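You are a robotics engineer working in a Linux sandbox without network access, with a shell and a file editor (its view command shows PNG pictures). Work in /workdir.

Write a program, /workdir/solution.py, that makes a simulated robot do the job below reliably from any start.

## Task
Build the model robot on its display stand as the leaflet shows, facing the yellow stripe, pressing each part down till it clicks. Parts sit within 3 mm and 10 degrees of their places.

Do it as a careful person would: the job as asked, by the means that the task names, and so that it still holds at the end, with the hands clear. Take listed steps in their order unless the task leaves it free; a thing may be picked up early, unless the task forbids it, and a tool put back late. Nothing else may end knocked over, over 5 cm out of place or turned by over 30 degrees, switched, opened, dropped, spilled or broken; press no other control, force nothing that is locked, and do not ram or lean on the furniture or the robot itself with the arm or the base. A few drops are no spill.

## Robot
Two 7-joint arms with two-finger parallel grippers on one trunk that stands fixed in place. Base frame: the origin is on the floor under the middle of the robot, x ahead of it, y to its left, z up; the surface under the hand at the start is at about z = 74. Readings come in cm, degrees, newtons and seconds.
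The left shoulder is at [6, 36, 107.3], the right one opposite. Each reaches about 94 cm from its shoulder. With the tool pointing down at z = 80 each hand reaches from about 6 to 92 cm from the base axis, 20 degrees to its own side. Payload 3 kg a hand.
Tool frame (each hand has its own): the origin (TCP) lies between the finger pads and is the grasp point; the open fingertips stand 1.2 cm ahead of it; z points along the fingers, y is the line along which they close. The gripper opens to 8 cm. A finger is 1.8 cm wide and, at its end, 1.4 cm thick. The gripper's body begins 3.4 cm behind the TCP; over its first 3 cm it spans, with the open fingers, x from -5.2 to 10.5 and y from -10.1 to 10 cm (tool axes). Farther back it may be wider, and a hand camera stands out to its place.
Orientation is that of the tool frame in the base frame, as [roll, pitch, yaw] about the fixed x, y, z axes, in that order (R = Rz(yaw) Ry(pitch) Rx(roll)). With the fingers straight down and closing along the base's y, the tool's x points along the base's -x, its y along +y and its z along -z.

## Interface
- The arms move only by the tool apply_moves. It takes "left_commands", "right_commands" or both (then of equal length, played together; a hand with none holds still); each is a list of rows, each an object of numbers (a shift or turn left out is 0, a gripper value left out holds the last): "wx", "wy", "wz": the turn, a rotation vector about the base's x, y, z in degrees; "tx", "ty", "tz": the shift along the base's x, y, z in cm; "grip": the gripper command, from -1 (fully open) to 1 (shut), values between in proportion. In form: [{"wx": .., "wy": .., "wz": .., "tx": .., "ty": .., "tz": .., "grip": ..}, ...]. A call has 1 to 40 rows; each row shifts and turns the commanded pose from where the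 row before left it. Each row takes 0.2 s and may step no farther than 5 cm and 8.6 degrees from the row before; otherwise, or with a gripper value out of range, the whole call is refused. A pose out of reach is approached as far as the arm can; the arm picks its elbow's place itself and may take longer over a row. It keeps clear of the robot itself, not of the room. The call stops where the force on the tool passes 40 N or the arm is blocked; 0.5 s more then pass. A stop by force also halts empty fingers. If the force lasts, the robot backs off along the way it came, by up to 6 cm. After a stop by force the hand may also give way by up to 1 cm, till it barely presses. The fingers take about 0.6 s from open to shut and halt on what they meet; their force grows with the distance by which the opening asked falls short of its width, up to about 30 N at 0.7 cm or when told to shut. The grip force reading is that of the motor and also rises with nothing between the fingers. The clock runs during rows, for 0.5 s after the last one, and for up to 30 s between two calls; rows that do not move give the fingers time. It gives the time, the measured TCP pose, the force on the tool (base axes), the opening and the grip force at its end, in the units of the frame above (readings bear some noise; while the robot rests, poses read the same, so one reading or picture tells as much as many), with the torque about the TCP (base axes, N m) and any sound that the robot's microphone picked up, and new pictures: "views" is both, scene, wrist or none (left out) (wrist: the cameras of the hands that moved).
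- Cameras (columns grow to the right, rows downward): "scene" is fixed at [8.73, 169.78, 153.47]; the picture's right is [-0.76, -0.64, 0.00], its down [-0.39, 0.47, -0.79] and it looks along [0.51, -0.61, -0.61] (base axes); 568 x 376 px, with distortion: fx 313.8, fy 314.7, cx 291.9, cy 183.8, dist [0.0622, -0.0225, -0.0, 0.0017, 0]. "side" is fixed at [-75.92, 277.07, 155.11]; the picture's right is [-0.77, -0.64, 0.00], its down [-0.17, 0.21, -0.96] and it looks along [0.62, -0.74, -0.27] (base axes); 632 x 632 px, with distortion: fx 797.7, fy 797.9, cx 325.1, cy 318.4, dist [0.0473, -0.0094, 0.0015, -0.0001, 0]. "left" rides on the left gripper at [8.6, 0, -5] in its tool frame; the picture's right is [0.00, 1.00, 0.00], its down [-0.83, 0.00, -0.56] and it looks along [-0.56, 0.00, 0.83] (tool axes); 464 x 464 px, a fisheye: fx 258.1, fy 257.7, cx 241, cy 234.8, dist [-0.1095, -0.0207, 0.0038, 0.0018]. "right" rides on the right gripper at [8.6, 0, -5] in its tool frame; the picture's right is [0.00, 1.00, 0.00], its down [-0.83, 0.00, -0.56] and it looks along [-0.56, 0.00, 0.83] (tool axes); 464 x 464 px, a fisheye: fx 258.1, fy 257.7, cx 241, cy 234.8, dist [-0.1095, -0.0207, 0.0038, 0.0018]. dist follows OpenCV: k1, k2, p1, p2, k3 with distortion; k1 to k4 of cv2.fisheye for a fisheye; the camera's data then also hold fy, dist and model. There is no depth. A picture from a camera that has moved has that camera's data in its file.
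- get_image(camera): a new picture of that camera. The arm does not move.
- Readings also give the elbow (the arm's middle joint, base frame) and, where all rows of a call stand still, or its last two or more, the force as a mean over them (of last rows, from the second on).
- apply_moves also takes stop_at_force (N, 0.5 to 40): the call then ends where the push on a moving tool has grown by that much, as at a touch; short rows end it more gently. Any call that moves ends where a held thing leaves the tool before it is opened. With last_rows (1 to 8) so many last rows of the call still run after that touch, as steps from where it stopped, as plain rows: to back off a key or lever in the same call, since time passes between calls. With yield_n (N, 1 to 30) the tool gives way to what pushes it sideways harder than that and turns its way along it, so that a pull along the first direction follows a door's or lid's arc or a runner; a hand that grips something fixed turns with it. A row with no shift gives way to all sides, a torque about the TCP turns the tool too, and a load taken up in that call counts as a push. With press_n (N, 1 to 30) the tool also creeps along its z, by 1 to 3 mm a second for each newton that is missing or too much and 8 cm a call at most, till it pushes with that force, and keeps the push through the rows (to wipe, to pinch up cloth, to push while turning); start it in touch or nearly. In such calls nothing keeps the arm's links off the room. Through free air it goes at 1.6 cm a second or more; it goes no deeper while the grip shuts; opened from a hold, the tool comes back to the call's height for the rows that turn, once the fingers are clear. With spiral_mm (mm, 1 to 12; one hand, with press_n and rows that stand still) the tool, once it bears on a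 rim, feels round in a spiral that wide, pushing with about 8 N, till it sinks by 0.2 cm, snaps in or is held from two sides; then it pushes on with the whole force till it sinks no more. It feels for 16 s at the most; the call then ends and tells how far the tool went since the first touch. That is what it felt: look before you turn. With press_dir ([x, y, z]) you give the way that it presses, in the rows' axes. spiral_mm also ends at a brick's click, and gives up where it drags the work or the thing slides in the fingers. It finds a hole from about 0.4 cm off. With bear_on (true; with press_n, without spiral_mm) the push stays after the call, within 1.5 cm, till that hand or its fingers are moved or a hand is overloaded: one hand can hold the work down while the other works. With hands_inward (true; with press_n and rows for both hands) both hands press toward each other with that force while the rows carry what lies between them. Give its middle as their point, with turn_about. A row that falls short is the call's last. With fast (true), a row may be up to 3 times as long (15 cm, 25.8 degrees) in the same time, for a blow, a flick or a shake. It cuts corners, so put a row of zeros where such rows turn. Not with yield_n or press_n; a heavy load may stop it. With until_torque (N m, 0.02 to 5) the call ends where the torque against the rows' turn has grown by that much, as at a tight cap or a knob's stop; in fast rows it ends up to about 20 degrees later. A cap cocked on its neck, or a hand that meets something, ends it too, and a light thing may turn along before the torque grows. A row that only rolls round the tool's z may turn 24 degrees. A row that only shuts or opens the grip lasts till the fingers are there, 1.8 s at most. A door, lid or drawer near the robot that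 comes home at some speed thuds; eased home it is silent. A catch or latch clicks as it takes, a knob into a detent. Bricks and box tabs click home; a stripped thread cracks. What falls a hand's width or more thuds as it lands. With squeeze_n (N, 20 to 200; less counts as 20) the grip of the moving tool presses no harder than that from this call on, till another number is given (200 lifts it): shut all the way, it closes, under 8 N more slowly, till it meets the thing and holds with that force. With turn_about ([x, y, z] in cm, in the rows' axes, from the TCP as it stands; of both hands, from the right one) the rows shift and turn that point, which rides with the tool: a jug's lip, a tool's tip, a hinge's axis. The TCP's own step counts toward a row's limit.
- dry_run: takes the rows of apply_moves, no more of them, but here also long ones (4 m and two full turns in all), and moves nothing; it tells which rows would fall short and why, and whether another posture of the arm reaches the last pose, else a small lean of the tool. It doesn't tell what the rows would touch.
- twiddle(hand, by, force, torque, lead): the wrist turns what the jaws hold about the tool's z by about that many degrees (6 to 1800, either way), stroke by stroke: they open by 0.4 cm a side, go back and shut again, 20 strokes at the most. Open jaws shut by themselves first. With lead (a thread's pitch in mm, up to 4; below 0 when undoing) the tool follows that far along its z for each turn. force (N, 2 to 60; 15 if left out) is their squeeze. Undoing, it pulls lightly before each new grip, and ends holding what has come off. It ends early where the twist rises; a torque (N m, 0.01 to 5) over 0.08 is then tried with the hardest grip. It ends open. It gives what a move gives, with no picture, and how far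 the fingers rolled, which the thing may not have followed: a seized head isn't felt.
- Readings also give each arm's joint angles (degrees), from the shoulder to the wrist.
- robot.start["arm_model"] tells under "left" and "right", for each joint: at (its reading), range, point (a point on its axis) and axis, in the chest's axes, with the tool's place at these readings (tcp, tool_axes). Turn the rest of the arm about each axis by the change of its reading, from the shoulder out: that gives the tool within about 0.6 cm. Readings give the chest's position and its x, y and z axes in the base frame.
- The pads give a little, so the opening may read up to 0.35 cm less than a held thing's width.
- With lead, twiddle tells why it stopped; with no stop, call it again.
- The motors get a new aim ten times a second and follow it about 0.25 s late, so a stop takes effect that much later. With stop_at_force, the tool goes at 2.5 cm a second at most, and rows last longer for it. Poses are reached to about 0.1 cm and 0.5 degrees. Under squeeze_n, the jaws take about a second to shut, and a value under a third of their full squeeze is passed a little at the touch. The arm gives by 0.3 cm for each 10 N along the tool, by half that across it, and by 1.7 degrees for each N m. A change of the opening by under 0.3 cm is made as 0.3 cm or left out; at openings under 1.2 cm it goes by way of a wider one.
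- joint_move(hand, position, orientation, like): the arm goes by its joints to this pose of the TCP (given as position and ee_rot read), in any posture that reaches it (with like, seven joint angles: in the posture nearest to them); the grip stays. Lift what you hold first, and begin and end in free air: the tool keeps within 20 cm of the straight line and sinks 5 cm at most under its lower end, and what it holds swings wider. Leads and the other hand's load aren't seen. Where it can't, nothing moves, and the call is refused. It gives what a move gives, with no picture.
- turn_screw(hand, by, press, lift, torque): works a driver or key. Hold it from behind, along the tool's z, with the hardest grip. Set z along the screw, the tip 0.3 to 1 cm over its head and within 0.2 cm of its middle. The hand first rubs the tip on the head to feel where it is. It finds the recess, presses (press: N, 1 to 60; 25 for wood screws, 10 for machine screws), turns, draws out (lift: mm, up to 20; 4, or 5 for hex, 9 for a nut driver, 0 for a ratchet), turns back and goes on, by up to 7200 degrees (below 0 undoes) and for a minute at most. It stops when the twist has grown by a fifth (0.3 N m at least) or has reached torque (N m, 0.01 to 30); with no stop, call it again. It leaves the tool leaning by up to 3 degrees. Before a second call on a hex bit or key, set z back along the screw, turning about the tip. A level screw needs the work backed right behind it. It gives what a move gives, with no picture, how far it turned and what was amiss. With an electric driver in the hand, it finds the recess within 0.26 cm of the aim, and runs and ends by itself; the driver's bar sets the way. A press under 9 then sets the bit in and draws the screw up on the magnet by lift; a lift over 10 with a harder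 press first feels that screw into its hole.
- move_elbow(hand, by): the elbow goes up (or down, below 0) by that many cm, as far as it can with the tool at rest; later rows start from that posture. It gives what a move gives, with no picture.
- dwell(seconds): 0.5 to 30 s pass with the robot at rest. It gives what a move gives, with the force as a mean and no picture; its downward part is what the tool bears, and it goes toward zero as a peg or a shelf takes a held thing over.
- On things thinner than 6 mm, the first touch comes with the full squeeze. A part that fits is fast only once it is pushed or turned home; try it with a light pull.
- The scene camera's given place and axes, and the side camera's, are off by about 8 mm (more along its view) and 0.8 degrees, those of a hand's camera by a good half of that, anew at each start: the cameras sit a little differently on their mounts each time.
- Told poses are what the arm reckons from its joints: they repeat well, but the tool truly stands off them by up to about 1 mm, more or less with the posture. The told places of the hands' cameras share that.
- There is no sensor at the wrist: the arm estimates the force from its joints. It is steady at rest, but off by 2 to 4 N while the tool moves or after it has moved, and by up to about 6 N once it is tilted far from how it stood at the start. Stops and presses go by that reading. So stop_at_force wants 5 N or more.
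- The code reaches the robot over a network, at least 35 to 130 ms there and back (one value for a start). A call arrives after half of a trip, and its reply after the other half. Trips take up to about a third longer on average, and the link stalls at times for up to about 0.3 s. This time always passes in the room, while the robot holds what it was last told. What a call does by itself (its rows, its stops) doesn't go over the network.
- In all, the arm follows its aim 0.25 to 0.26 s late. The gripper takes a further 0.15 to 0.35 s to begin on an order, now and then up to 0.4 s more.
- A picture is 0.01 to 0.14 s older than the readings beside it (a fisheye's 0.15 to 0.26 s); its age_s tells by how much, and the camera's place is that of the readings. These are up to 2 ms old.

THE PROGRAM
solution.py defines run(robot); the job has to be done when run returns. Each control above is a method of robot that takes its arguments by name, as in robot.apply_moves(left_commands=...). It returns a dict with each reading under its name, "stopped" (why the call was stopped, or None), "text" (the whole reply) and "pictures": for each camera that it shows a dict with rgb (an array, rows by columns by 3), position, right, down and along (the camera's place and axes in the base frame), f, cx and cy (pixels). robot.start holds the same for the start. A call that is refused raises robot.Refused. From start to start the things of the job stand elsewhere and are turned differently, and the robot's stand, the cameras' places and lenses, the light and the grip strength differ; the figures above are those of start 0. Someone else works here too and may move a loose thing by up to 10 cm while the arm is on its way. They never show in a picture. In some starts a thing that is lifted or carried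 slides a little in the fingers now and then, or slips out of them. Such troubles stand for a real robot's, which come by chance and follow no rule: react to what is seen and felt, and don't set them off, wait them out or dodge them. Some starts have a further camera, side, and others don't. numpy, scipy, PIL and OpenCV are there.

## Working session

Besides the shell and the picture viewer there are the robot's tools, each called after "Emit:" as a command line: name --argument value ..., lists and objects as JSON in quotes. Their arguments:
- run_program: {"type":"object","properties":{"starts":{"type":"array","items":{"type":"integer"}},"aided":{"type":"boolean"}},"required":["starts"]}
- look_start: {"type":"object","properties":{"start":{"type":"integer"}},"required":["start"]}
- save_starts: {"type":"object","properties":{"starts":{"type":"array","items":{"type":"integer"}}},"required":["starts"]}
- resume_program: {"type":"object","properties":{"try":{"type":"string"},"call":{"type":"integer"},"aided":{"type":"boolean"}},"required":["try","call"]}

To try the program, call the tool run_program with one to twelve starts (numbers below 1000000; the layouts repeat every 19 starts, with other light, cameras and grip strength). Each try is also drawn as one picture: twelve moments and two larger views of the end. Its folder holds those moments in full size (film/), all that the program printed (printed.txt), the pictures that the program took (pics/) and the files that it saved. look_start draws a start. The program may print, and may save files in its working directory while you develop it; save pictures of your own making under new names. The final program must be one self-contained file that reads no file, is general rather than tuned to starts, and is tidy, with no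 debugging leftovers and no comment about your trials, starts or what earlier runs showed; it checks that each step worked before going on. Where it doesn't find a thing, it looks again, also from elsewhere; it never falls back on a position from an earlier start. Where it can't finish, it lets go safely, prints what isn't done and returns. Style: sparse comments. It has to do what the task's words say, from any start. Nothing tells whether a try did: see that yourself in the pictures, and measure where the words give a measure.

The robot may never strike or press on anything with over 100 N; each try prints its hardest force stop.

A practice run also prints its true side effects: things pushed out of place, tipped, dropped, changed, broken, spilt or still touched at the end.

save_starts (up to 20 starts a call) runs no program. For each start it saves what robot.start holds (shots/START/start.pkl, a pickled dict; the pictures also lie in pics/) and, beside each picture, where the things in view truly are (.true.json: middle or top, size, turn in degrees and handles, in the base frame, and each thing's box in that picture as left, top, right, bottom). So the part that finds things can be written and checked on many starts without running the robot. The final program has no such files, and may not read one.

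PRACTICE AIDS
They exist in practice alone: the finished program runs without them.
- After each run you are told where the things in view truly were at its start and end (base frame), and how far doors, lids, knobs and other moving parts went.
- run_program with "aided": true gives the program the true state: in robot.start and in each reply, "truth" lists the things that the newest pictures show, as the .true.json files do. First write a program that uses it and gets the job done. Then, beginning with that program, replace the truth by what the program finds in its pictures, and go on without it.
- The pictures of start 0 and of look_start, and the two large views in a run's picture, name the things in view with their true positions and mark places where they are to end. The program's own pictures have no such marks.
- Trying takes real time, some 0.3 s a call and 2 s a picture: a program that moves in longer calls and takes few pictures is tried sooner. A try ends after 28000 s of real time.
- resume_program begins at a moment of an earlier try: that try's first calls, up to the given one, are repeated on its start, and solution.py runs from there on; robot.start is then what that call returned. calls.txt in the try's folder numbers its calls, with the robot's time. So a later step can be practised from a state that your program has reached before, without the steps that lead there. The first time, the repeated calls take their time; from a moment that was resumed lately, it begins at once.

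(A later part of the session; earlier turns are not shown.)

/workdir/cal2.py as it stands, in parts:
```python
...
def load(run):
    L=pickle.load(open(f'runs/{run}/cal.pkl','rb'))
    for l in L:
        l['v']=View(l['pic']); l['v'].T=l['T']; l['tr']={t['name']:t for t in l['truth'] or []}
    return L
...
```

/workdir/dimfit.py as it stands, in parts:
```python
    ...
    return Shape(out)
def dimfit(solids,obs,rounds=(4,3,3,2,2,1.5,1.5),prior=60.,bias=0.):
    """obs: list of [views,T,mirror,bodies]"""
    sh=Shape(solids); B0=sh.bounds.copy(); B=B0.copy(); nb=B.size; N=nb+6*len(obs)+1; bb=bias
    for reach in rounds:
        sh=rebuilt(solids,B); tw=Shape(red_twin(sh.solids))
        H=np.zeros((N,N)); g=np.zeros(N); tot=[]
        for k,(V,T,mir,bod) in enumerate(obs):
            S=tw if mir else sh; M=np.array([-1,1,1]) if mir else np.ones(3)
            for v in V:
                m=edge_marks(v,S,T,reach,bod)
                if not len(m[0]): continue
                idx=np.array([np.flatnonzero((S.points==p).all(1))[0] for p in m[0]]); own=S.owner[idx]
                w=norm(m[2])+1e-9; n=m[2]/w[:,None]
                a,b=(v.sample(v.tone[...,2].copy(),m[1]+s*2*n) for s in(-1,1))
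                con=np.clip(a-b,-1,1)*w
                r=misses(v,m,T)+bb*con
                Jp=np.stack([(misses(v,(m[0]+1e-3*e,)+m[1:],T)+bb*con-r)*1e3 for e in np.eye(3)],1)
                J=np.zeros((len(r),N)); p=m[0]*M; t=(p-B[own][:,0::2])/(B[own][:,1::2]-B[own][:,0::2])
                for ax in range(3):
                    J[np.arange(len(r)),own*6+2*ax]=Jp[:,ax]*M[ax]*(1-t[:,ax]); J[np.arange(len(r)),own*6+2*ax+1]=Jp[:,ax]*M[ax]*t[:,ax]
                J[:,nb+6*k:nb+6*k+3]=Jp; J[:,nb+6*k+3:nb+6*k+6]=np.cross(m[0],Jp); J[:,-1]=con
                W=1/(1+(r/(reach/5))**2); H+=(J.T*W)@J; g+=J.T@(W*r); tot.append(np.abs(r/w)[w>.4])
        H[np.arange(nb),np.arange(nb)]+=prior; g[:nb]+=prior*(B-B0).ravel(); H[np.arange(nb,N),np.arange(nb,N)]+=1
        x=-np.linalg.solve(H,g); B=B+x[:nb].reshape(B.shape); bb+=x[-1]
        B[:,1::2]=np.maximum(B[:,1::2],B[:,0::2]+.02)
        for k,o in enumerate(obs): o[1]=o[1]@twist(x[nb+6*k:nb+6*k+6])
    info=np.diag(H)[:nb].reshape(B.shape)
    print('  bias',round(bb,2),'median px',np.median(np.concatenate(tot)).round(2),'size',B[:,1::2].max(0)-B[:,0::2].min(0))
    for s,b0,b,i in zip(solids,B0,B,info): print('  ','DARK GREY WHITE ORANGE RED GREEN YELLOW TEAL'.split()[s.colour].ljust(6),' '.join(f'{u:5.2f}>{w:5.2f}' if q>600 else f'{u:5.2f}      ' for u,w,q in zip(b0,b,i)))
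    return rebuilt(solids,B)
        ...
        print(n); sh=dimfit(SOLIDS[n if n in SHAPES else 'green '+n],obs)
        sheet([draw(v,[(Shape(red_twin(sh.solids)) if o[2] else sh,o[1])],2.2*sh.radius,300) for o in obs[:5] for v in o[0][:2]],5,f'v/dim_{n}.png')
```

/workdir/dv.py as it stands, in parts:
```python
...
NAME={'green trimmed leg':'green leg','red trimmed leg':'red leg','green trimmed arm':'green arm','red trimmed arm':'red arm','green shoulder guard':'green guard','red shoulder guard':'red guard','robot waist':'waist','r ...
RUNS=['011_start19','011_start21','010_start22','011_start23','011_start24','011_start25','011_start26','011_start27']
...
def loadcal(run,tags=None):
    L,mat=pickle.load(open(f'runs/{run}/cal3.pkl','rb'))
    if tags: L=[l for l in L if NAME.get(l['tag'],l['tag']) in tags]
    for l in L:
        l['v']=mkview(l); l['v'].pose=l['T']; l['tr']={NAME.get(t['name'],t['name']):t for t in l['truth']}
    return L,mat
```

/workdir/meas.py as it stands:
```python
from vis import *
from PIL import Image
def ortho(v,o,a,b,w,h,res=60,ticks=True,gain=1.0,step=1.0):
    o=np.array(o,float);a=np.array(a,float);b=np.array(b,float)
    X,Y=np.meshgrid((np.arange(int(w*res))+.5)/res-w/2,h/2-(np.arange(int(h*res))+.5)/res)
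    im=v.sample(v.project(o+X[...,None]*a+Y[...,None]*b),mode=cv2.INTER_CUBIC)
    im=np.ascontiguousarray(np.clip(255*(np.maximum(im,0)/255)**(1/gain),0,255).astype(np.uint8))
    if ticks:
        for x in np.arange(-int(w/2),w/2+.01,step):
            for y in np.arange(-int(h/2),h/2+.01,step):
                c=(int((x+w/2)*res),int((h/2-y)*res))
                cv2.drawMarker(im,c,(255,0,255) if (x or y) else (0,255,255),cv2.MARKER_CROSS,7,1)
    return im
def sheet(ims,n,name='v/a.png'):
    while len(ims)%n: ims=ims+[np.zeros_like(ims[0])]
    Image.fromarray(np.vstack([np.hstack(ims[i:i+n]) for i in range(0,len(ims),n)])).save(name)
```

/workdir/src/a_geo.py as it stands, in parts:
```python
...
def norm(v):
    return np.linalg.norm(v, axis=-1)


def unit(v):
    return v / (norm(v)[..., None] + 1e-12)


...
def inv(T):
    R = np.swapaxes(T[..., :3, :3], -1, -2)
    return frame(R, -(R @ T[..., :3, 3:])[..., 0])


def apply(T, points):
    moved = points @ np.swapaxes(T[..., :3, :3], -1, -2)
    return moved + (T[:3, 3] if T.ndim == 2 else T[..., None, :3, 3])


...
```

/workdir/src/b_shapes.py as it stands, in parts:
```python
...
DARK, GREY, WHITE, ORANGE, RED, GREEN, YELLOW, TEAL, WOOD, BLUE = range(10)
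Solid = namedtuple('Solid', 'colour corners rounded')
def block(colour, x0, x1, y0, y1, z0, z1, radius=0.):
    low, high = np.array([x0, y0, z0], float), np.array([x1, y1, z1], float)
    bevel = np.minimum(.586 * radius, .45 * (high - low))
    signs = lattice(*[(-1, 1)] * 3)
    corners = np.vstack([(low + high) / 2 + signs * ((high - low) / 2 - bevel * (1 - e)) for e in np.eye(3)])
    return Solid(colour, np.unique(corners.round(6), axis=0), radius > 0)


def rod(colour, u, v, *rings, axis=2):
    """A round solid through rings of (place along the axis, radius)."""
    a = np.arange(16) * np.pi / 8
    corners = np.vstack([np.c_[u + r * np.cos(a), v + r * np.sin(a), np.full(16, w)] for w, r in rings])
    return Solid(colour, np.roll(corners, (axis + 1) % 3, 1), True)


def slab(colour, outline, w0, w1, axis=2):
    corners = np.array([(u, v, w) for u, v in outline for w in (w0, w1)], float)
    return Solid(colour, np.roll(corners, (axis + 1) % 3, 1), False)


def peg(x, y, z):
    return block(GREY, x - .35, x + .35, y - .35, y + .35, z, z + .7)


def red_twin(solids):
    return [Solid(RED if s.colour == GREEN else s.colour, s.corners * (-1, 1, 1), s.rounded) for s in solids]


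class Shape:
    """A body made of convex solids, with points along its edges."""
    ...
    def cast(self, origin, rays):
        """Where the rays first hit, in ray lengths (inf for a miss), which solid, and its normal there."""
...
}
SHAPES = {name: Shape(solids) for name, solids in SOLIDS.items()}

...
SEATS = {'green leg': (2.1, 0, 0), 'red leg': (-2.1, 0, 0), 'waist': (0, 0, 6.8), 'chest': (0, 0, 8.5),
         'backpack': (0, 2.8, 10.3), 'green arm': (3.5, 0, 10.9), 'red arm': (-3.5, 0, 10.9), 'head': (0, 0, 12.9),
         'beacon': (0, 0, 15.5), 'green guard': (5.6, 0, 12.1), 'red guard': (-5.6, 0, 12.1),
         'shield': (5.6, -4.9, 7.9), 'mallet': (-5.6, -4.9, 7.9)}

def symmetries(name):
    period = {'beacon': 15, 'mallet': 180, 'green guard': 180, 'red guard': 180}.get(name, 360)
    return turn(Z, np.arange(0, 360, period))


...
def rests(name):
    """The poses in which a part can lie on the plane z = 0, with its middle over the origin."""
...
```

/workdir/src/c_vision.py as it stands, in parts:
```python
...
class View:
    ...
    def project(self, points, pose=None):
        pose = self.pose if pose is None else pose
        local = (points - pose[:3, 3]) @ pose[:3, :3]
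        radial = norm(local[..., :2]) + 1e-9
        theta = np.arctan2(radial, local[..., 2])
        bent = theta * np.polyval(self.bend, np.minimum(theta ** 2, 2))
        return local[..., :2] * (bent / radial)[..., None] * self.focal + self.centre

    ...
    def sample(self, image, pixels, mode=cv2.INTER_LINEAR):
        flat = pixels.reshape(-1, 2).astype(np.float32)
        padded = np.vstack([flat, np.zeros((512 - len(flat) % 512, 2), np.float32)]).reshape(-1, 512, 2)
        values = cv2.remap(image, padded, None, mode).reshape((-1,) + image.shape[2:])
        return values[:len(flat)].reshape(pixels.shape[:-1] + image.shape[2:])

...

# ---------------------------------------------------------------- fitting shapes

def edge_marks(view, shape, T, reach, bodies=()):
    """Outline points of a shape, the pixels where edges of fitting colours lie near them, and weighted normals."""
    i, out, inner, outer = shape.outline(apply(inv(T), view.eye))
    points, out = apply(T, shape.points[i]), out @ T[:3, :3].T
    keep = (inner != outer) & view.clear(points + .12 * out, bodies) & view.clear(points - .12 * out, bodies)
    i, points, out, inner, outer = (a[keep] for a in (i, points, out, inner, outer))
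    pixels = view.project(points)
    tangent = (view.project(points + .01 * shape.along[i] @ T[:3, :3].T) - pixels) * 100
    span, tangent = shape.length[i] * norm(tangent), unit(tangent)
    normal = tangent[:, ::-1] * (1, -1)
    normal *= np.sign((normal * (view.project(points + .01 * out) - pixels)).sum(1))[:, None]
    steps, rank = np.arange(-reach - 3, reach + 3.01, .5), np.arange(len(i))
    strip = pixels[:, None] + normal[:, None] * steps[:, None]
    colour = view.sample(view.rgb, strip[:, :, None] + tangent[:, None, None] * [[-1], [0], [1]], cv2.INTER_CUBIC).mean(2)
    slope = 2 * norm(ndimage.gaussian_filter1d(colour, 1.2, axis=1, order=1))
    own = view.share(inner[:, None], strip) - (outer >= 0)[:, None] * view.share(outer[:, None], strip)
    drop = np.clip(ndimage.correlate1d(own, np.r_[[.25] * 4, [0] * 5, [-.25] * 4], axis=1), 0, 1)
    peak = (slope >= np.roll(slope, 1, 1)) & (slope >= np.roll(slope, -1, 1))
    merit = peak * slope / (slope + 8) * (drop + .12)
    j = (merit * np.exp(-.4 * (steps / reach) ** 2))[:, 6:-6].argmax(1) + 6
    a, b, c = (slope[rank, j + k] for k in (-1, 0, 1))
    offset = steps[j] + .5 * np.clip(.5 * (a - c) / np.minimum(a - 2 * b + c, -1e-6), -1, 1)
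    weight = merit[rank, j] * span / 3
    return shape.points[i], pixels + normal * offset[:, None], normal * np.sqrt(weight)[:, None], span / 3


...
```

```bash
cd /workdir && export OMP_NUM_THREADS=1 OPENBLAS_NUM_THREADS=1; python3 - <<'E'
s=open('src/c_vision.py').read()
s=s.replace('''    slope = 2 * norm(ndimage.gaussian_filter1d(colour, 1.2, axis=1, order=1))
''','''    light = (np.maximum(colour, 0) + 4) ** GAMMA
    slope = norm(ndimage.gaussian_filter1d(light, 1.2, axis=1, order=1) * light.mean(1, keepdims=True) ** (1 / GAMMA - 1))
''')
s=s.replace('''fitting shapes

''','''fitting shapes

GAMMA = 1.8  # blur acts on the light, not on the pixel values


''')
open('src/c_vision.py','w').write(s)
s=open('dimfit.py').read()
s=s.replace("bb+=x[-1]","bb+=0").replace("H[np.arange(nb,N),np.arange(nb,N)]+=1","H[np.arange(nb,N),np.arange(nb,N)]+=1; H[-1,-1]+=1e9")
s=s.replace("        sheet([draw","""        print('   low corner above mat',np.array([apply(o[1],(Shape(red_twin(sh.solids)) if o[2] else sh).corners)[:,2].min()-74.8 for o in obs]))
        sheet([draw""").replace("rounds=(4,3,3,2,2,1.5,1.5),prior=60.","rounds=(5,4,3,3,2,2,2,1.5,1.5),prior=30.")
open('dimfit.py','w').write(s)
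E
python3 dimfit.py leg arm waist chest backpack head beacon guard shield mallet stand
```

```text
leg
  bias 0.0 median px 0.24 size [3.12 4.75 7.47]
   DARK   -1.50>-1.36  1.50> 1.38 -3.10>-3.10  1.70> 1.65  0.00> 0.09  1.20> 1.26
   ORANGE -1.30>-1.25  1.30> 1.26 -1.40>-1.37  1.40> 1.34  1.20> 1.34  4.60> 4.63
   WHITE  -1.00>-0.87  1.00> 0.86 -1.00>-0.97  1.00> 0.96  4.60> 4.77  6.80> 6.83
   GREY   -0.35>-0.34  0.35> 0.32 -0.35>-0.43  0.35> 0.23  6.80> 6.86  7.50> 7.55
   ORANGE -1.10>-1.08  1.10> 1.12 -3.00>-3.03 -1.80>-1.85  1.20> 1.25  1.50> 1.41
   GREEN  -0.90>-0.88  0.90> 0.89 -1.95>-1.90 -1.40>-1.33  3.50> 3.31  5.20> 5.05
   GREEN   1.30> 1.21  1.70> 1.76 -0.80>-0.71  0.80> 0.96  2.00> 1.89  4.00> 3.86
   low corner above mat [ 0.03  0.04  0.05  0.06  0.06  0.05  0.02  0.04  0.04  0.06  0.07  0.05  0.   -0.72  0.03  0.05]
arm
  bias 0.0 median px 0.23 size [3.92 6.73 6.57]
   GREY   -0.80>-0.63  3.20> 3.14 -0.90>-1.09  0.90> 0.86  0.00>-0.05  1.20> 1.22
   GREY    1.75        2.45> 2.29 -0.35>-0.43  0.35> 0.22  1.20        1.90> 1.93
   WHITE   1.40> 1.35  2.90> 2.95 -0.80>-0.89  0.80> 0.66 -2.80>-2.78  0.00>-0.13
   ORANGE  1.10> 1.11  3.20> 3.20 -3.50        1.10> 1.04 -4.70>-4.63 -2.80>-2.89
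   GREEN   1.05> 1.02  3.25> 3.30 -4.10>-3.89 -3.50>-3.24 -4.75>-4.64 -2.75>-2.83
   DARK    1.30> 1.30  3.00> 3.01 -5.70>-5.69 -4.10>-3.99 -4.50>-4.53 -3.00>-2.98
   GREY    1.75> 1.83  2.45> 2.49 -5.25>-5.14 -4.55>-4.49 -3.00>-2.91 -2.30>-2.28
   low corner above mat [-0.71  0.    0.04 -0.    0.03 -0.01  0.04  0.01  0.03  0.01  0.04  0.02 -0.77 -0.05  0.02  0.  ]
waist
  bias 0.0 median px 0.25 size [6.32 3.33 2.27]
   GREY   -3.20>-3.16  3.20> 3.16 -1.50>-1.49  1.50> 1.45  0.00> 0.03  1.70> 1.63
   GREY   -0.35        0.35       -0.35        0.35        1.70        2.40      
   ORANGE -0.80>-0.74  0.80> 0.76 -1.90>-1.87 -1.50>-1.49  0.10> 0.15  1.60> 1.57
   WHITE   1.30> 1.23  2.90> 2.78 -1.65>-1.60 -1.50>-1.50  0.30> 0.38  1.40> 1.38
   WHITE  -2.90>-2.79 -1.30>-1.22 -1.65>-1.62 -1.50>-1.52  0.30> 0.37  1.40> 1.39
   low corner above mat [ 0.08  0.04  0.06  0.06  0.    0.04  0.05 -0.71]
chest
  bias 0.0 median px 0.19 size [8.59 5.4  4.97]
   DARK   -1.80        1.80       -1.30>-1.39  1.30        0.00        1.00      
   ORANGE -2.40>-2.46  2.40> 2.47 -1.70>-1.78  1.70> 1.65  1.00> 1.10  4.40> 4.21
   GREY   -0.35>-0.33  0.35> 0.33 -0.35>-0.26  0.35> 0.40  4.40> 4.26  5.10> 4.92
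   GREEN   2.40> 2.48  4.30> 4.30 -0.90>-0.80  0.90> 0.98  1.40> 1.76  2.40> 2.53
   GREY    3.15> 3.19  3.85> 3.83 -0.35>-0.25  0.35> 0.40  2.40        3.10> 3.24
   RED    -4.30>-4.28 -2.40>-2.48 -0.90>-0.80  0.90> 0.97  1.40> 1.74  2.40> 2.54
   GREY   -3.85>-3.82 -3.15>-3.19 -0.35>-0.25  0.35> 0.40  2.40> 2.54  3.10> 3.24
   GREY   -0.90>-0.89  0.90> 0.87  1.70        3.50> 3.49  1.00        1.80      
   GREY   -0.35        0.35        2.45        3.15        1.80        2.50      
   TEAL   -1.20>-1.18  1.20> 1.21 -1.80>-1.90 -1.70>-1.79  2.20> 2.17  3.60> 3.59
   low corner above mat [0.09 0.1  0.1  0.1  0.1  0.1  0.07]
backpack
  bias 0.0 median px 0.24 size [3.74 2.13 4.56]
   GREY   -1.90>-1.87  1.90> 1.87 -0.95>-1.10  0.95> 0.90  0.00>-0.01  3.20> 3.14
   YELLOW -0.80>-0.70  0.80> 0.69  0.95> 1.00  1.00> 1.02  0.60> 0.77  2.50> 2.55
   DARK    0.55> 0.50  1.65> 1.69 -0.55        0.55> 0.60  3.20> 3.18  4.60> 4.55
   DARK   -1.65>-1.68 -0.55>-0.50 -0.55>-0.52  0.55> 0.59  3.20> 3.18  4.60> 4.54
   low corner above mat [-0.08 -0.06 -0.06 -0.06 -0.04 -0.07 -0.11 -0.05]
head
  bias 0.0 median px 0.17 size [3.18 2.83 3.05]
   WHITE  -1.40>-1.44  1.40> 1.48 -1.35>-1.35  1.35> 1.38  0.00> 0.01  2.60> 2.54
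   GREY   -0.28>-0.29  0.28> 0.31 -0.28>-0.30  0.28> 0.30  2.60> 2.58  3.20> 3.07
   ORANGE  1.40        1.50> 1.60 -0.60>-0.57  0.60> 0.60  0.70> 0.81  1.90      
   ORANGE -1.50>-1.58 -1.40>-1.46 -0.60>-0.60  0.60> 0.58  0.70        1.90> 1.99
   TEAL   -1.10>-1.18  1.10> 1.17 -1.45>-1.46 -1.35>-1.37  1.20> 1.10  2.00> 1.93
   low corner above mat [-0.68  0.02  0.05  0.01  0.05 -0.67  0.03  0.04]
beacon
  bias 0.0 median px 0.19 size [1.6  1.57 1.96]
   DARK   -0.80>-0.80  0.80> 0.81 -0.80>-0.79  0.80> 0.79  0.00> 0.00  0.70> 0.71
   YELLOW -0.80>-0.79  0.80> 0.78 -0.80>-0.76  0.80> 0.76  0.70> 0.73  2.00> 1.96
   low corner above mat [-0.02 -0.82 -0.05 -0.04 -0.86 -0.82 -0.06 -0.03]
guard
  bias 0.0 median px 0.18 size [2.73 2.92 1.69]
   GREEN  -1.40>-1.36  1.40> 1.36 -1.50>-1.46  1.50> 1.46  0.00>-0.06  1.55> 1.55
   WHITE  -0.90>-0.90  0.90> 0.90 -1.10>-1.00  1.10> 1.00  1.55> 1.61  1.60> 1.63
   low corner above mat [-0.04 -0.74 -0.66 -0.03 -0.04 -0.02 -0.67 -0.03  0.   -0.01 -0.03 -0.01 -0.01 -0.03 -0.03  0.01]
shield
  bias 0.0 median px 0.18 size [3.97 1.82 6.03]
   GREY   -0.70>-0.77  0.70> 0.77 -1.20>-1.21  0.70> 0.51  0.00> 0.04  1.40> 1.40
   WHITE  -2.00>-1.98  2.00> 1.98 -1.60>-1.31 -1.20>-1.29 -3.00>-3.04  3.00> 3.00
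   low corner above mat [ 0.4   0.38  0.43  0.4   0.41  0.35  0.41 -0.43]
mallet
  bias 0.0 median px 0.21 size [1.55 2.92 5.55]
   DARK   -0.70>-0.69  0.70> 0.65 -0.70>-0.69  0.70> 0.66  0.00> 0.01  1.40> 1.38
   GREY   -0.35>-0.30  0.35> 0.33 -0.35>-0.32  0.35> 0.32  1.40> 1.43  4.00> 3.97
   YELLOW -0.80>-0.77  0.80> 0.78 -1.50>-1.45  1.50> 1.47  4.00> 4.04  5.60> 5.57
   low corner above mat [ 0.03  0.   -0.02  0.02  0.02  0.02  0.    0.02]
stand
  bias 0.0 median px 0.18 size [14.   12.03  1.88]
   DARK   -7.00>-6.99  7.00> 7.01 -6.00>-6.00  6.00> 6.03 -1.40>-1.31  0.00>-0.26
   GREEN   4.00> 4.01  5.20> 5.20 -0.80>-0.80  0.80> 0.80  0.00>-0.09  0.03>-0.07
   RED    -5.20>-5.19 -4.00>-4.01 -0.80>-0.79  0.80> 0.79  0.00>-0.09  0.03>-0.07
   YELLOW -4.00>-4.00  4.00> 4.00 -5.50>-5.50 -4.30>-4.31  0.00>-0.09  0.03>-0.07
   GREY    1.75> 1.77  2.45> 2.43 -0.35>-0.33  0.35> 0.32  0.00> 0.54  0.70> 0.56
   GREY   -2.45>-2.44 -1.75>-1.78 -0.35>-0.33  0.35> 0.32  0.00> 0.54  0.70> 0.56
   low corner above mat [0.2  0.2  0.2  0.19 0.2  0.2  0.2  0.2 ]
```

View /workdir/v/dim_arm.png

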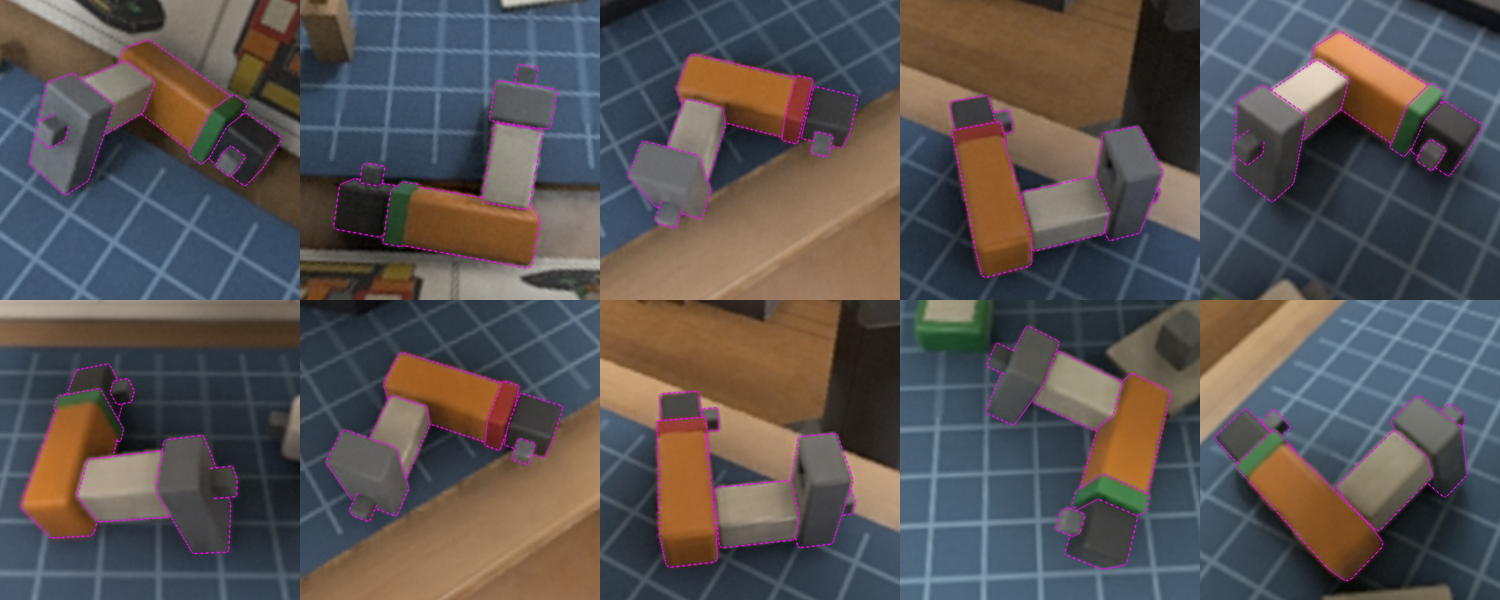

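View /workdir/v/dim_chest.png

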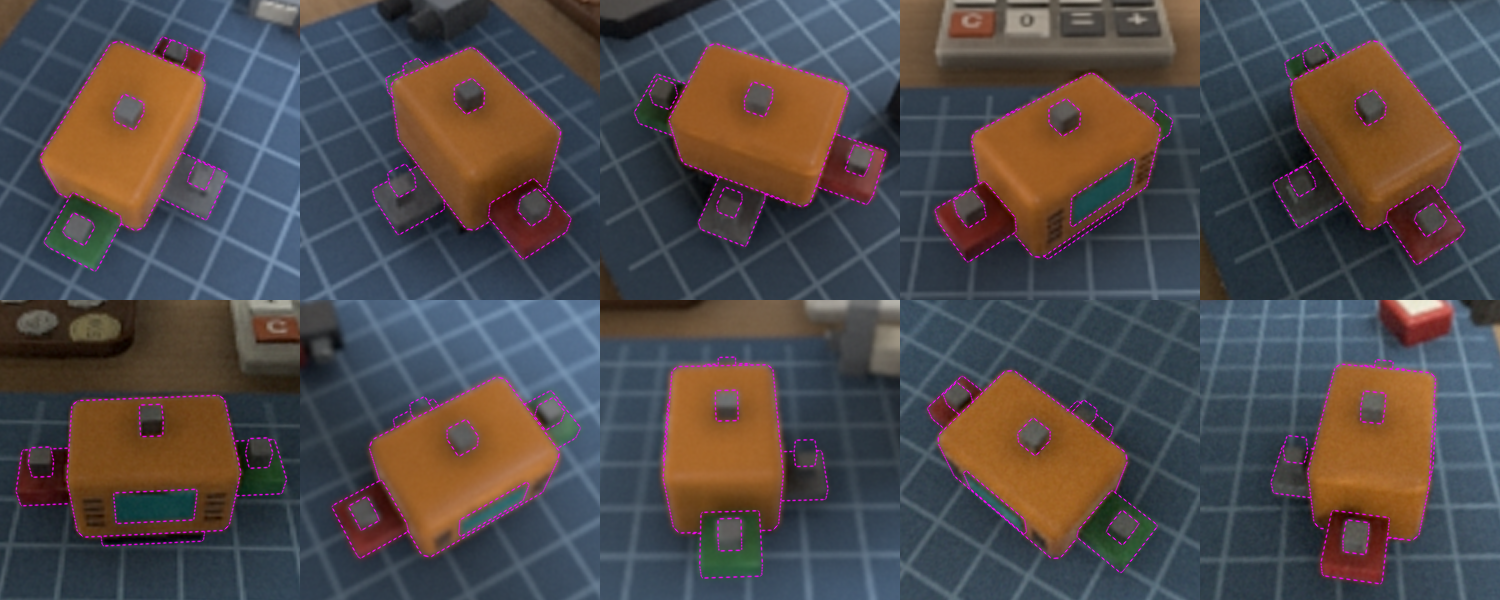

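View /workdir/v/dim_shield.png

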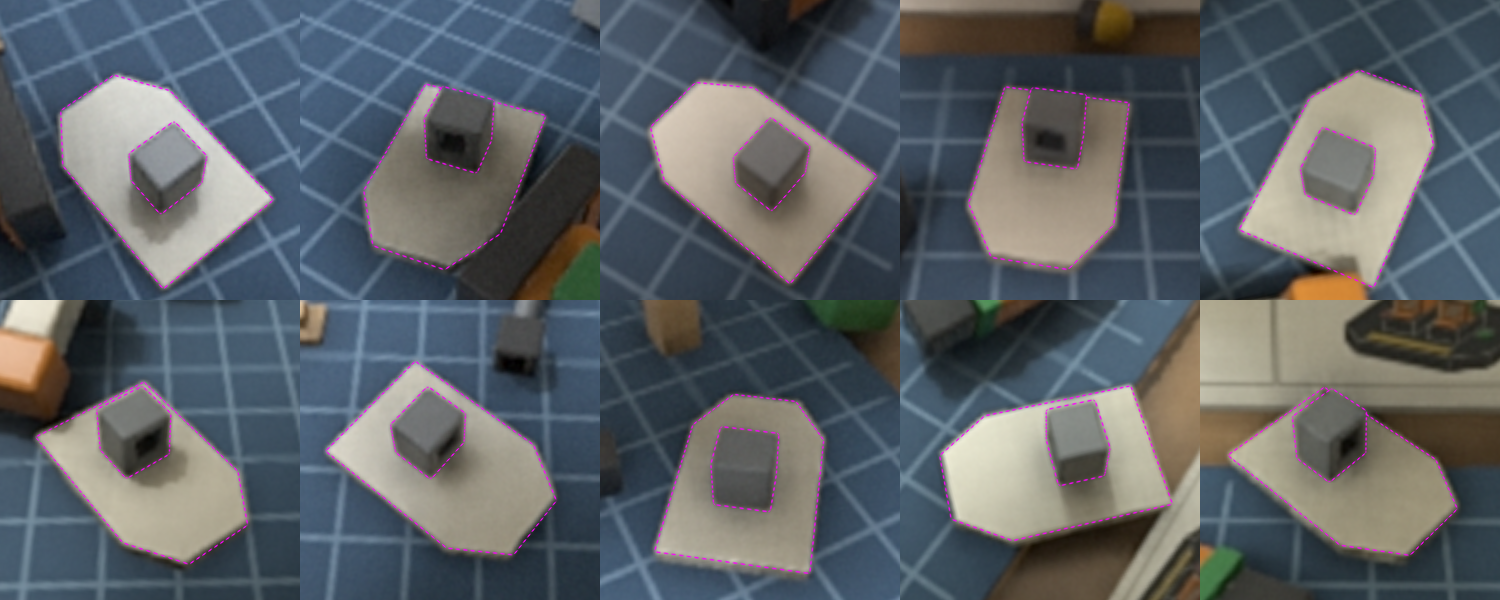

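```bash
cd /workdir && export OMP_NUM_THREADS=1 OPENBLAS_NUM_THREADS=1; python3 - <<'E'
s=open('src/b_shapes.py').read()
a=s.index('LEG = ['); b=s.index('SHAPES = {')
s=s[:a]+'''def plinth(inset, z):
    corners = [(7 - inset, 3.5 - .4 * inset), (4.5 - .4 * inset, 6 - inset)]
    return [(x * a, y * b, z) for x, y in corners for a in (-1, 1) for b in (-1, 1)]


LEG = [block(DARK, -1.38, 1.38, -3, 1.76, 0, 1.2, .12), block(ORANGE, -1.26, 1.26, -1.27, 1.45, 1.2, 4.57, .3),
       block(WHITE, -.87, .87, -.87, 1.07, 4.57, 6.78, .25), peg(0, 0, 6.8),
       block(ORANGE, -1.1, 1.1, -2.92, -1.75, 1.2, 1.36, .1), block(GREEN, -.88, .88, -1.8, -1.25, 3.24, 4.98, .2),
       block(GREEN, 1.25, 1.77, -.6, 1.06, 1.82, 3.8, .15)]
ARM = [block(GREY, -.65, 3.15, -.98, .98, 0, 1.3, .1), peg(1.95, 0, 1.3), block(WHITE, 1.36, 2.94, -.78, .78, -2.75, 0, .15),
       block(ORANGE, 1.1, 3.2, -3.15, 1.15, -4.55, -2.78, .2), block(GREEN, 1.02, 3.29, -3.78, -3.13, -4.57, -2.75, .05),
       block(DARK, 1.3, 3, -5.58, -3.82, -4.45, -2.9, .1), peg(2.15, -4.7, -2.9)]
GUARD = [block(GREEN, -1.37, 1.37, -1.47, 1.47, 0, 1.56, .3), block(WHITE, -.9, .9, -1, 1, 1.56, 1.62)]
SOLIDS = {
    'stand': [Solid(DARK, np.array(plinth(.15, -1.4) + plinth(0, -1.22) + plinth(0, -.18) + plinth(.15, 0)), True),
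              block(GREEN, 4, 5.2, -.8, .8, 0, .03), block(RED, -5.2, -4, -.8, .8, 0, .03),
              block(YELLOW, -4, 4, -5.5, -4.3, 0, .03), peg(2.1, 0, 0), peg(-2.1, 0, 0)],
    'green leg': LEG, 'red leg': red_twin(LEG),
    'waist': [block(GREY, -3.18, 3.18, -1.48, 1.48, 0, 1.68, .2), peg(0, 0, 1.7),
              block(ORANGE, -.76, .76, -1.87, -1.48, .18, 1.6, .1), block(WHITE, 1.22, 2.78, -1.6, -1.48, .4, 1.4, .05),
              block(WHITE, -2.78, -1.22, -1.6, -1.48, .4, 1.4, .05)],
    'chest': [block(DARK, -1.8, 1.8, -1.3, 1.3, 0, 1.2, .1), block(ORANGE, -2.47, 2.47, -1.86, 1.57, 1.2, 4.33, .35),
              peg(0, 0, 4.35), block(GREEN, 2.47, 4.3, -.89, .89, 1.85, 2.63, .08), peg(3.5, 0, 2.65),
              block(RED, -4.3, -2.47, -.89, .89, 1.85, 2.63, .08), peg(-3.5, 0, 2.65),
              block(GREY, -.88, .88, 1.57, 3.35, .8, 1.5, .08), peg(0, 2.6, 1.5),
              block(TEAL, -1.2, 1.2, -1.97, -1.86, 2.26, 3.68)],
    'backpack': [block(GREY, -1.87, 1.87, -1, .93, 0, 3.16, .15), block(YELLOW, -.7, .7, .93, 1.02, .78, 2.56),
                 rod(DARK, 1.1, .04, (3.16, .58), (4.56, .58)), rod(DARK, -1.1, .04, (3.16, .58), (4.56, .58))],
    'green arm': ARM, 'red arm': red_twin(ARM),
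    'head': [block(WHITE, -1.46, 1.46, -1.37, 1.37, 0, 2.57, .25), rod(GREY, 0, 0, (2.57, .3), (3.12, .3)),
             rod(ORANGE, 0, 1.42, (1.46, .6), (1.59, .6), axis=0), rod(ORANGE, 0, 1.42, (-1.59, .6), (-1.46, .6), axis=0),
             block(TEAL, -1.18, 1.18, -1.47, -1.37, 1.12, 1.95)],
    'beacon': [rod(DARK, 0, 0, (0, .8), (.72, .8)), rod(YELLOW, 0, 0, (.72, .78), (1.3, .78), (1.7, .58), (1.97, .25))],
    'green guard': GUARD, 'red guard': red_twin(GUARD),
    'shield': [block(GREY, -.77, .77, -1.1, .7, 0, 1.38, .08),
               slab(WHITE, [(2.97, -1.98), (2.97, 1.98), (-1.55, 1.98), (-3.05, 1), (-3.05, -1), (-1.55, -1.98)], -1.5, -1.1, axis=1)],
    'mallet': [block(DARK, -.68, .68, -.68, .68, 0, 1.38, .08), rod(GREY, 0, 0, (1.38, .32), (4.02, .32)),
               block(YELLOW, -.78, .78, -1.47, 1.47, 4.02, 5.57, .12)],
}
'''+s[b:]
s=s.replace("return block(GREY, x - .35, x + .35, y - .35, y + .35, z, z + .7)","return block(GREY, x - .33, x + .33, y - .33, y + .33, z, z + .68)")
open('src/b_shapes.py','w').write(s)
E
cat > faces.py <<'E'
from dv import *
def face(obs,sh,o,u,w,size=4,px=360,nrm=None):
    o,u,w=map(np.array,(o,u,w)); n=np.cross(u,w); acc=0; cnt=0
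    a,b=np.meshgrid((np.arange(px)+.5)/px-.5,.5-(np.arange(px)+.5)/px); P=o+size*(a[...,None]*u+b[...,None]*w)
    for V,T,mir in obs:
        M=np.array([-1,1,1]) if mir else 1
        for v in V:
            e=apply(inv(T),v.eye)*M; c=unit(e-o)@n
            if c<.35 or sh.cast(e,(o+.1*n-e)[None])[0][0]<1: continue
            im=v.sample(v.rgb,v.project(apply(T,P*M)),cv2.INTER_CUBIC); im/=im[px//4:-px//4,px//4:-px//4].mean()
            acc=acc+im*c**2; cnt+=c**2
    if not cnt: return np.zeros((px,px,3),np.uint8)
    im=np.ascontiguousarray(np.uint8(np.clip(acc/cnt*110,0,255)))
    for x in np.arange(-2,2.1,.5):
        for y in np.arange(-2,2.1,.5): cv2.drawMarker(im,(int((x/size+.5)*px),int((.5-y/size)*px)),(255,0,255) if x or y else (0,255,255),cv2.MARKER_CROSS,7,1)
    return im
ims=[]
for n,spec in (('leg',[((0,0,0),X,-Y)]),('arm',[((0,0,0),X,-Y),((1.95,0,1.98),X,Y)]),('backpack',[((0,0,0),X,-Y)]),('shield',[((0,0,0),X,-Y)]),('mallet',[((0,0,0),X,-Y)]),('chest',[((0,2.6,1.5),X,Y)]),('waist',[((0,0,2.38),X,Y)])):
    obs=[]
    for run in RUNS:
        L,mat=loadcal(run,[n,'green '+n,'red '+n]); ref=pickle.load(open(f'runs/{run}/ref.pkl','rb'))
        for m in ([n] if n in SHAPES else ['green '+n,'red '+n]):
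            V=[l['v'] for l in L if NAME.get(l['tag'],l['tag'])==m]
            if m in ref and V: obs.append([V,fit(V,SHAPES[m],ref[m],(5,4,3,2,1.5)),m.startswith('red')])
    ims+=[face(obs,SHAPES[n if n in SHAPES else 'green '+n],*s) for s in spec]
sheet(ims,4)
E
python3 faces.py; python3 dimfit.py chest waist | cut -c1-100
```

```text
chest
  bias 0.0 median px 0.19 size [8.59 5.39 5.11]
   DARK   -1.80        1.80       -1.30>-1.39  1.30> 1.46  0.00        1.20      
   ORANGE -2.47>-2.47  2.47> 2.46 -1.86>-1.87  1.57> 1.57  1.20> 1.22  4.33> 4.36
   GREY   -0.33>-0.33  0.33> 0.32 -0.33>-0.34  0.33> 0.33  4.35> 4.39  5.03> 5.05
   GREEN   2.47> 2.47  4.30> 4.30 -0.89>-0.89  0.89> 0.90  1.85> 1.92  2.63> 2.67
   GREY    3.17> 3.18  3.83> 3.82 -0.33>-0.33  0.33> 0.32  2.65        3.33> 3.38
   RED    -4.30>-4.29 -2.47>-2.49 -0.89>-0.88  0.89> 0.89  1.85> 1.87  2.63> 2.69
   GREY   -3.83>-3.83 -3.17>-3.19 -0.33>-0.33  0.33> 0.32  2.65> 2.68  3.33> 3.37
   GREY   -0.88>-0.89  0.88> 0.88  1.57        3.35> 3.40  0.80        1.50> 1.30
   GREY   -0.33        0.33        2.27        2.93        1.50        2.18      
   TEAL   -1.20>-1.18  1.20> 1.20 -1.97>-1.98 -1.86>-1.87  2.26> 2.31  3.68> 3.73
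   low corner above mat [-0.05 -0.04 -0.04 -0.04 -0.05 -0.05 -0.07]
waist
  bias 0.0 median px 0.24 size [6.34 3.33 2.31]
   GREY   -3.18>-3.17  3.18> 3.17 -1.48>-1.48  1.48> 1.48  0.00> 0.01  1.68> 1.70
   GREY   -0.33        0.33       -0.33        0.33        1.70        2.38      
   ORANGE -0.76>-0.74  0.76> 0.76 -1.87>-1.85 -1.48>-1.46  0.18> 0.18  1.60> 1.59
   WHITE   1.22> 1.23  2.78> 2.78 -1.60>-1.58 -1.48>-1.48  0.40> 0.40  1.40> 1.41
   WHITE  -2.78>-2.78 -1.22>-1.21 -1.60>-1.59 -1.48>-1.50  0.40> 0.40  1.40> 1.42
   low corner above mat [ 0.04  0.    0.02  0.01 -0.03 -0.    0.01 -0.74]
```

View /workdir/v/a.png

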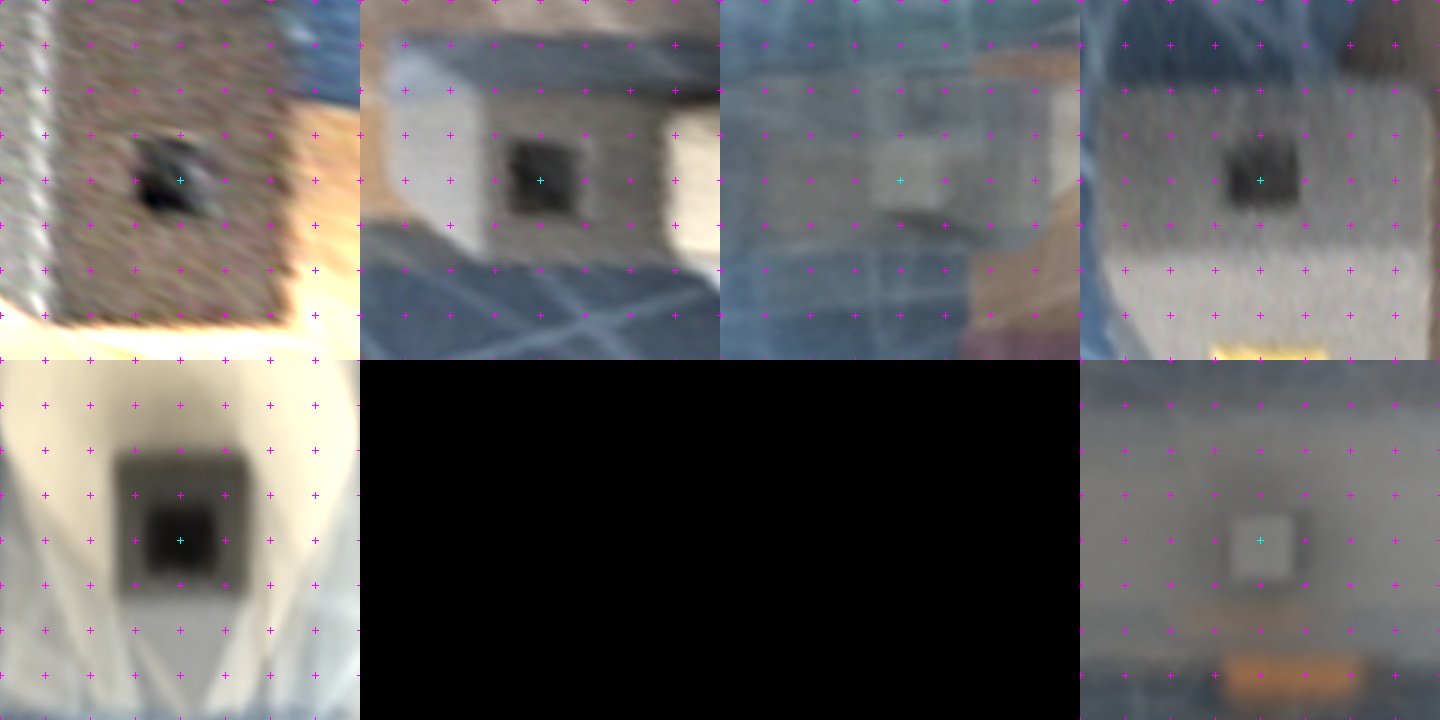

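```bash
cd /workdir && export OMP_NUM_THREADS=1 OPENBLAS_NUM_THREADS=1; python3 - <<'E'
s=open('src/b_shapes.py').read()
a=s.index('ARM = ['); b=s.index('GUARD = [')
s=s[:a]+'''ARM = [block(GREY, -.7, 3.1, -.98, .98, 0, 1.3, .1), peg(2, 0, 1.3), block(WHITE, 1.31, 2.89, -.78, .78, -2.75, 0, .15),
       block(ORANGE, 1.05, 3.15, -3.15, 1.15, -4.55, -2.78, .2), block(GREEN, .97, 3.23, -3.78, -3.13, -4.57, -2.75, .05),
       block(DARK, 1.25, 2.95, -5.58, -3.82, -4.45, -2.9, .1), peg(2.1, -4.7, -2.9)]
'''+s[b:]
a=s.index("    'waist': ["); b=s.index("    'green arm': ARM")
s=s[:a]+'''    'waist': [block(GREY, -3.17, 3.17, -1.38, 1.58, 0, 1.69, .2), peg(0, 0, 1.7),
              block(ORANGE, -.75, .75, -1.76, -1.38, .18, 1.6, .1), block(WHITE, 1.22, 2.78, -1.49, -1.38, .4, 1.4, .05),
              block(WHITE, -2.78, -1.22, -1.49, -1.38, .4, 1.4, .05)],
    'chest': [block(DARK, -1.8, 1.8, -1.4, 1.4, 0, 1.2, .1), block(ORANGE, -2.47, 2.47, -1.87, 1.57, 1.2, 4.37, .35),
              peg(0, 0, 4.4), block(GREEN, 2.47, 4.3, -.89, .89, 1.9, 2.68, .08), peg(3.5, 0, 2.7),
              block(RED, -4.3, -2.47, -.89, .89, 1.9, 2.68, .08), peg(-3.5, 0, 2.7),
              block(GREY, -.88, .88, 1.4, 3.4, .4, 1.2, .08), peg(0, 2.6, 1.2),
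              block(TEAL, -1.2, 1.2, -1.98, -1.87, 2.31, 3.73)],
    'backpack': [block(GREY, -1.87, 1.87, -.9, 1.02, 0, 3.16, .15), block(YELLOW, -.7, .7, 1.02, 1.1, .78, 2.56),
                 rod(DARK, 1.1, .12, (3.16, .58), (4.56, .58)), rod(DARK, -1.1, .12, (3.16, .58), (4.56, .58))],
'''+s[b:]
a=s.index("         'backpack': (0, 2.8"); b=s.index("def symmetries")
s=s[:a]+'''         'backpack': (0, 2.6, 9.7), 'green arm': (3.5, 0, 11.2), 'red arm': (-3.5, 0, 11.2), 'head': (0, 0, 12.9),
         'beacon': (0, 0, 15.5), 'green guard': (5.5, 0, 12.5), 'red guard': (-5.5, 0, 12.5),
         'shield': (5.6, -4.7, 8.3), 'mallet': (-5.6, -4.7, 8.3)}


'''+s[b:]
open('src/b_shapes.py','w').write(s)
E
python3 dimfit.py chest stand | cut -c1-100; python3 - <<'E'
import sys; sys.path.insert(0,'src')
from b_shapes import *
np.set_printoptions(precision=2,suppress=True)
for n in SEATS: print(n,[r[2,:3] for r in rests(n)])
E
ls runs/003_start0/pics | head -30
```

```text
chest
  bias 0.0 median px 0.18 size [8.59 5.38 5.08]
   DARK   -1.80        1.80       -1.40>-1.41  1.40> 1.47  0.00        1.20      
   ORANGE -2.47>-2.47  2.47> 2.46 -1.87>-1.87  1.57> 1.57  1.20> 1.22  4.37> 4.35
   GREY   -0.33>-0.33  0.33> 0.32 -0.33>-0.34  0.33> 0.33  4.40> 4.38  5.08> 5.04
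   GREEN   2.47> 2.47  4.30> 4.30 -0.89>-0.88  0.89> 0.90  1.90> 1.91  2.68> 2.67
   GREY    3.17> 3.18  3.83> 3.82 -0.33>-0.33  0.33> 0.33  2.70        3.38> 3.37
   RED    -4.30>-4.29 -2.47>-2.49 -0.89>-0.88  0.89> 0.89  1.90> 1.86  2.68> 2.68
   GREY   -3.83>-3.83 -3.17>-3.19 -0.33>-0.33  0.33> 0.32  2.70> 2.68  3.38> 3.36
   GREY   -0.88>-0.89  0.88> 0.87  1.40        3.40> 3.40  0.40        1.20> 1.27
   GREY   -0.33        0.33        2.27        2.93        1.20        1.88      
   TEAL   -1.20>-1.18  1.20> 1.20 -1.98>-1.98 -1.87>-1.87  2.31> 2.30  3.73> 3.73
   low corner above mat [-0.01 -0.01 -0.01 -0.01 -0.01 -0.01 -0.03]
stand
  bias 0.0 median px 0.18 size [14.01 12.04  2.03]
   DARK   -7.00>-7.00  7.00> 7.01 -6.00>-6.00  6.00> 6.04 -1.40>-1.47  0.00>-0.11
   GREEN   4.00> 4.01  5.20> 5.20 -0.80>-0.80  0.80> 0.79  0.00>-0.09  0.03>-0.07
   RED    -5.20>-5.19 -4.00>-4.01 -0.80>-0.79  0.80> 0.79  0.00>-0.10  0.03>-0.08
   YELLOW -4.00>-4.00  4.00> 4.00 -5.50>-5.50 -4.30>-4.31  0.00>-0.10  0.03>-0.08
   GREY    1.77> 1.77  2.43> 2.43 -0.33>-0.33  0.33> 0.32  0.00> 0.53  0.68> 0.56
   GREY   -2.43>-2.44 -1.77>-1.78 -0.33>-0.33  0.33> 0.32  0.00> 0.53  0.68> 0.56
   low corner above mat [0.05 0.04 0.05 0.04 0.03 0.04 0.05 0.05]
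green leg [array([ 1.  ,  0.  , -0.04]), array([-1.,  0.,  0.]), array([ 0.  , -1.  , -0.09]), array([-0.63, -0.77, -0.12]), array([ 0.  ,  0.95, -0.31]), array([0., 0., 1.]), array([-0.,  0., -1.])]
red leg [array([-1.  ,  0.  , -0.04]), array([1., 0., 0.]), array([ 0.  , -1.  , -0.09]), array([ 0.63, -0.77, -0.12]), array([ 0.  ,  0.95, -0.31]), array([0., 0., 1.]), array([-0.,  0., -1.])]
waist [array([0., 0., 1.]), array([ 0.  , -0.52, -0.85]), array([ 0.  ,  0.49, -0.87]), array([-0.,  0., -1.]), array([ 0., -1.,  0.]), array([0., 1., 0.]), array([1., 0., 0.]), array([-1.,  0.,  0.])]
chest [array([0.  , 0.99, 0.12]), array([ 0.  , -0.85, -0.52]), array([0., 0., 1.]), array([ 0.  ,  0.47, -0.88]), array([-0.34,  0.  , -0.94]), array([ 0.34,  0.  , -0.94]), array([-0.,  0., -1.]), array([-1.,  0.,  0.]), array([1., 0., 0.])]
backpack [array([0., 1., 0.]), array([ 0., -1.,  0.]), array([0., 0., 1.]), array([1., 0., 0.]), array([-1.,  0.,  0.]), array([-0.,  0., -1.])]
green arm [array([-1.  , -0.02, -0.01]), array([ 0.93, -0.03,  0.36]), array([ 0.  , -1.  , -0.04]), array([ 0., -0.,  1.]), array([ 0.  ,  0.67, -0.75])]
red arm [array([ 1.  , -0.02, -0.01]), array([-0.93, -0.03,  0.36]), array([ 0.  , -1.  , -0.04]), array([ 0., -0.,  1.]), array([ 0.  ,  0.67, -0.75])]
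head [array([0., 0., 1.]), array([ 0., -1.,  0.]), array([0., 1., 0.]), array([1., 0., 0.]), array([-1.,  0.,  0.]), array([ 0.  ,  0.51, -0.86]), array([ 0.  , -0.51, -0.86]), array([-0.48,  0.  , -0.88]), array([ 0.48,  0.  , -0.88]), array([-0.,  0., -1.])]
beacon [array([ 0.19,  0.98, -0.03]), array([0., 0., 1.]), array([-0.,  0., -1.])]
green guard [array([0., 0., 1.]), array([-0.,  0., -1.]), array([1., 0., 0.]), array([ 0., -1.,  0.])]
red guard [array([0., 0., 1.]), array([-0.,  0., -1.]), array([-1.,  0.,  0.]), array([ 0., -1.,  0.])]
shield [array([0., 1., 0.]), array([ 0.  , -0.86,  0.5 ]), array([ 0.57, -0.73,  0.37]), array([-0.57, -0.73,  0.37]), array([-0.82, -0.57,  0.  ]), array([ 0.82, -0.57,  0.  ]), array([ 0.  , -0.67, -0.74])]
mallet [array([1.  , 0.  , 0.02]), array([0.  , 0.98, 0.19]), array([-0.,  0., -1.]), array([0., 0., 1.])]
000_left.json
000_left.png
000_right.json
000_right.png
000_scene.json
000_scene.png
000_side.json
000_side.png
002_right.json
002_right.png
004_right.json
004_right.png
006_right.json
006_right.png
009_right.json
009_right.png
011_right.json
011_right.png
013_right.json
013_right.png
016_right.json
016_right.png
018_right.json
018_right.png
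020_right.json
020_right.png
023_right.json
023_right.png
025_right.json
025_right.png
```

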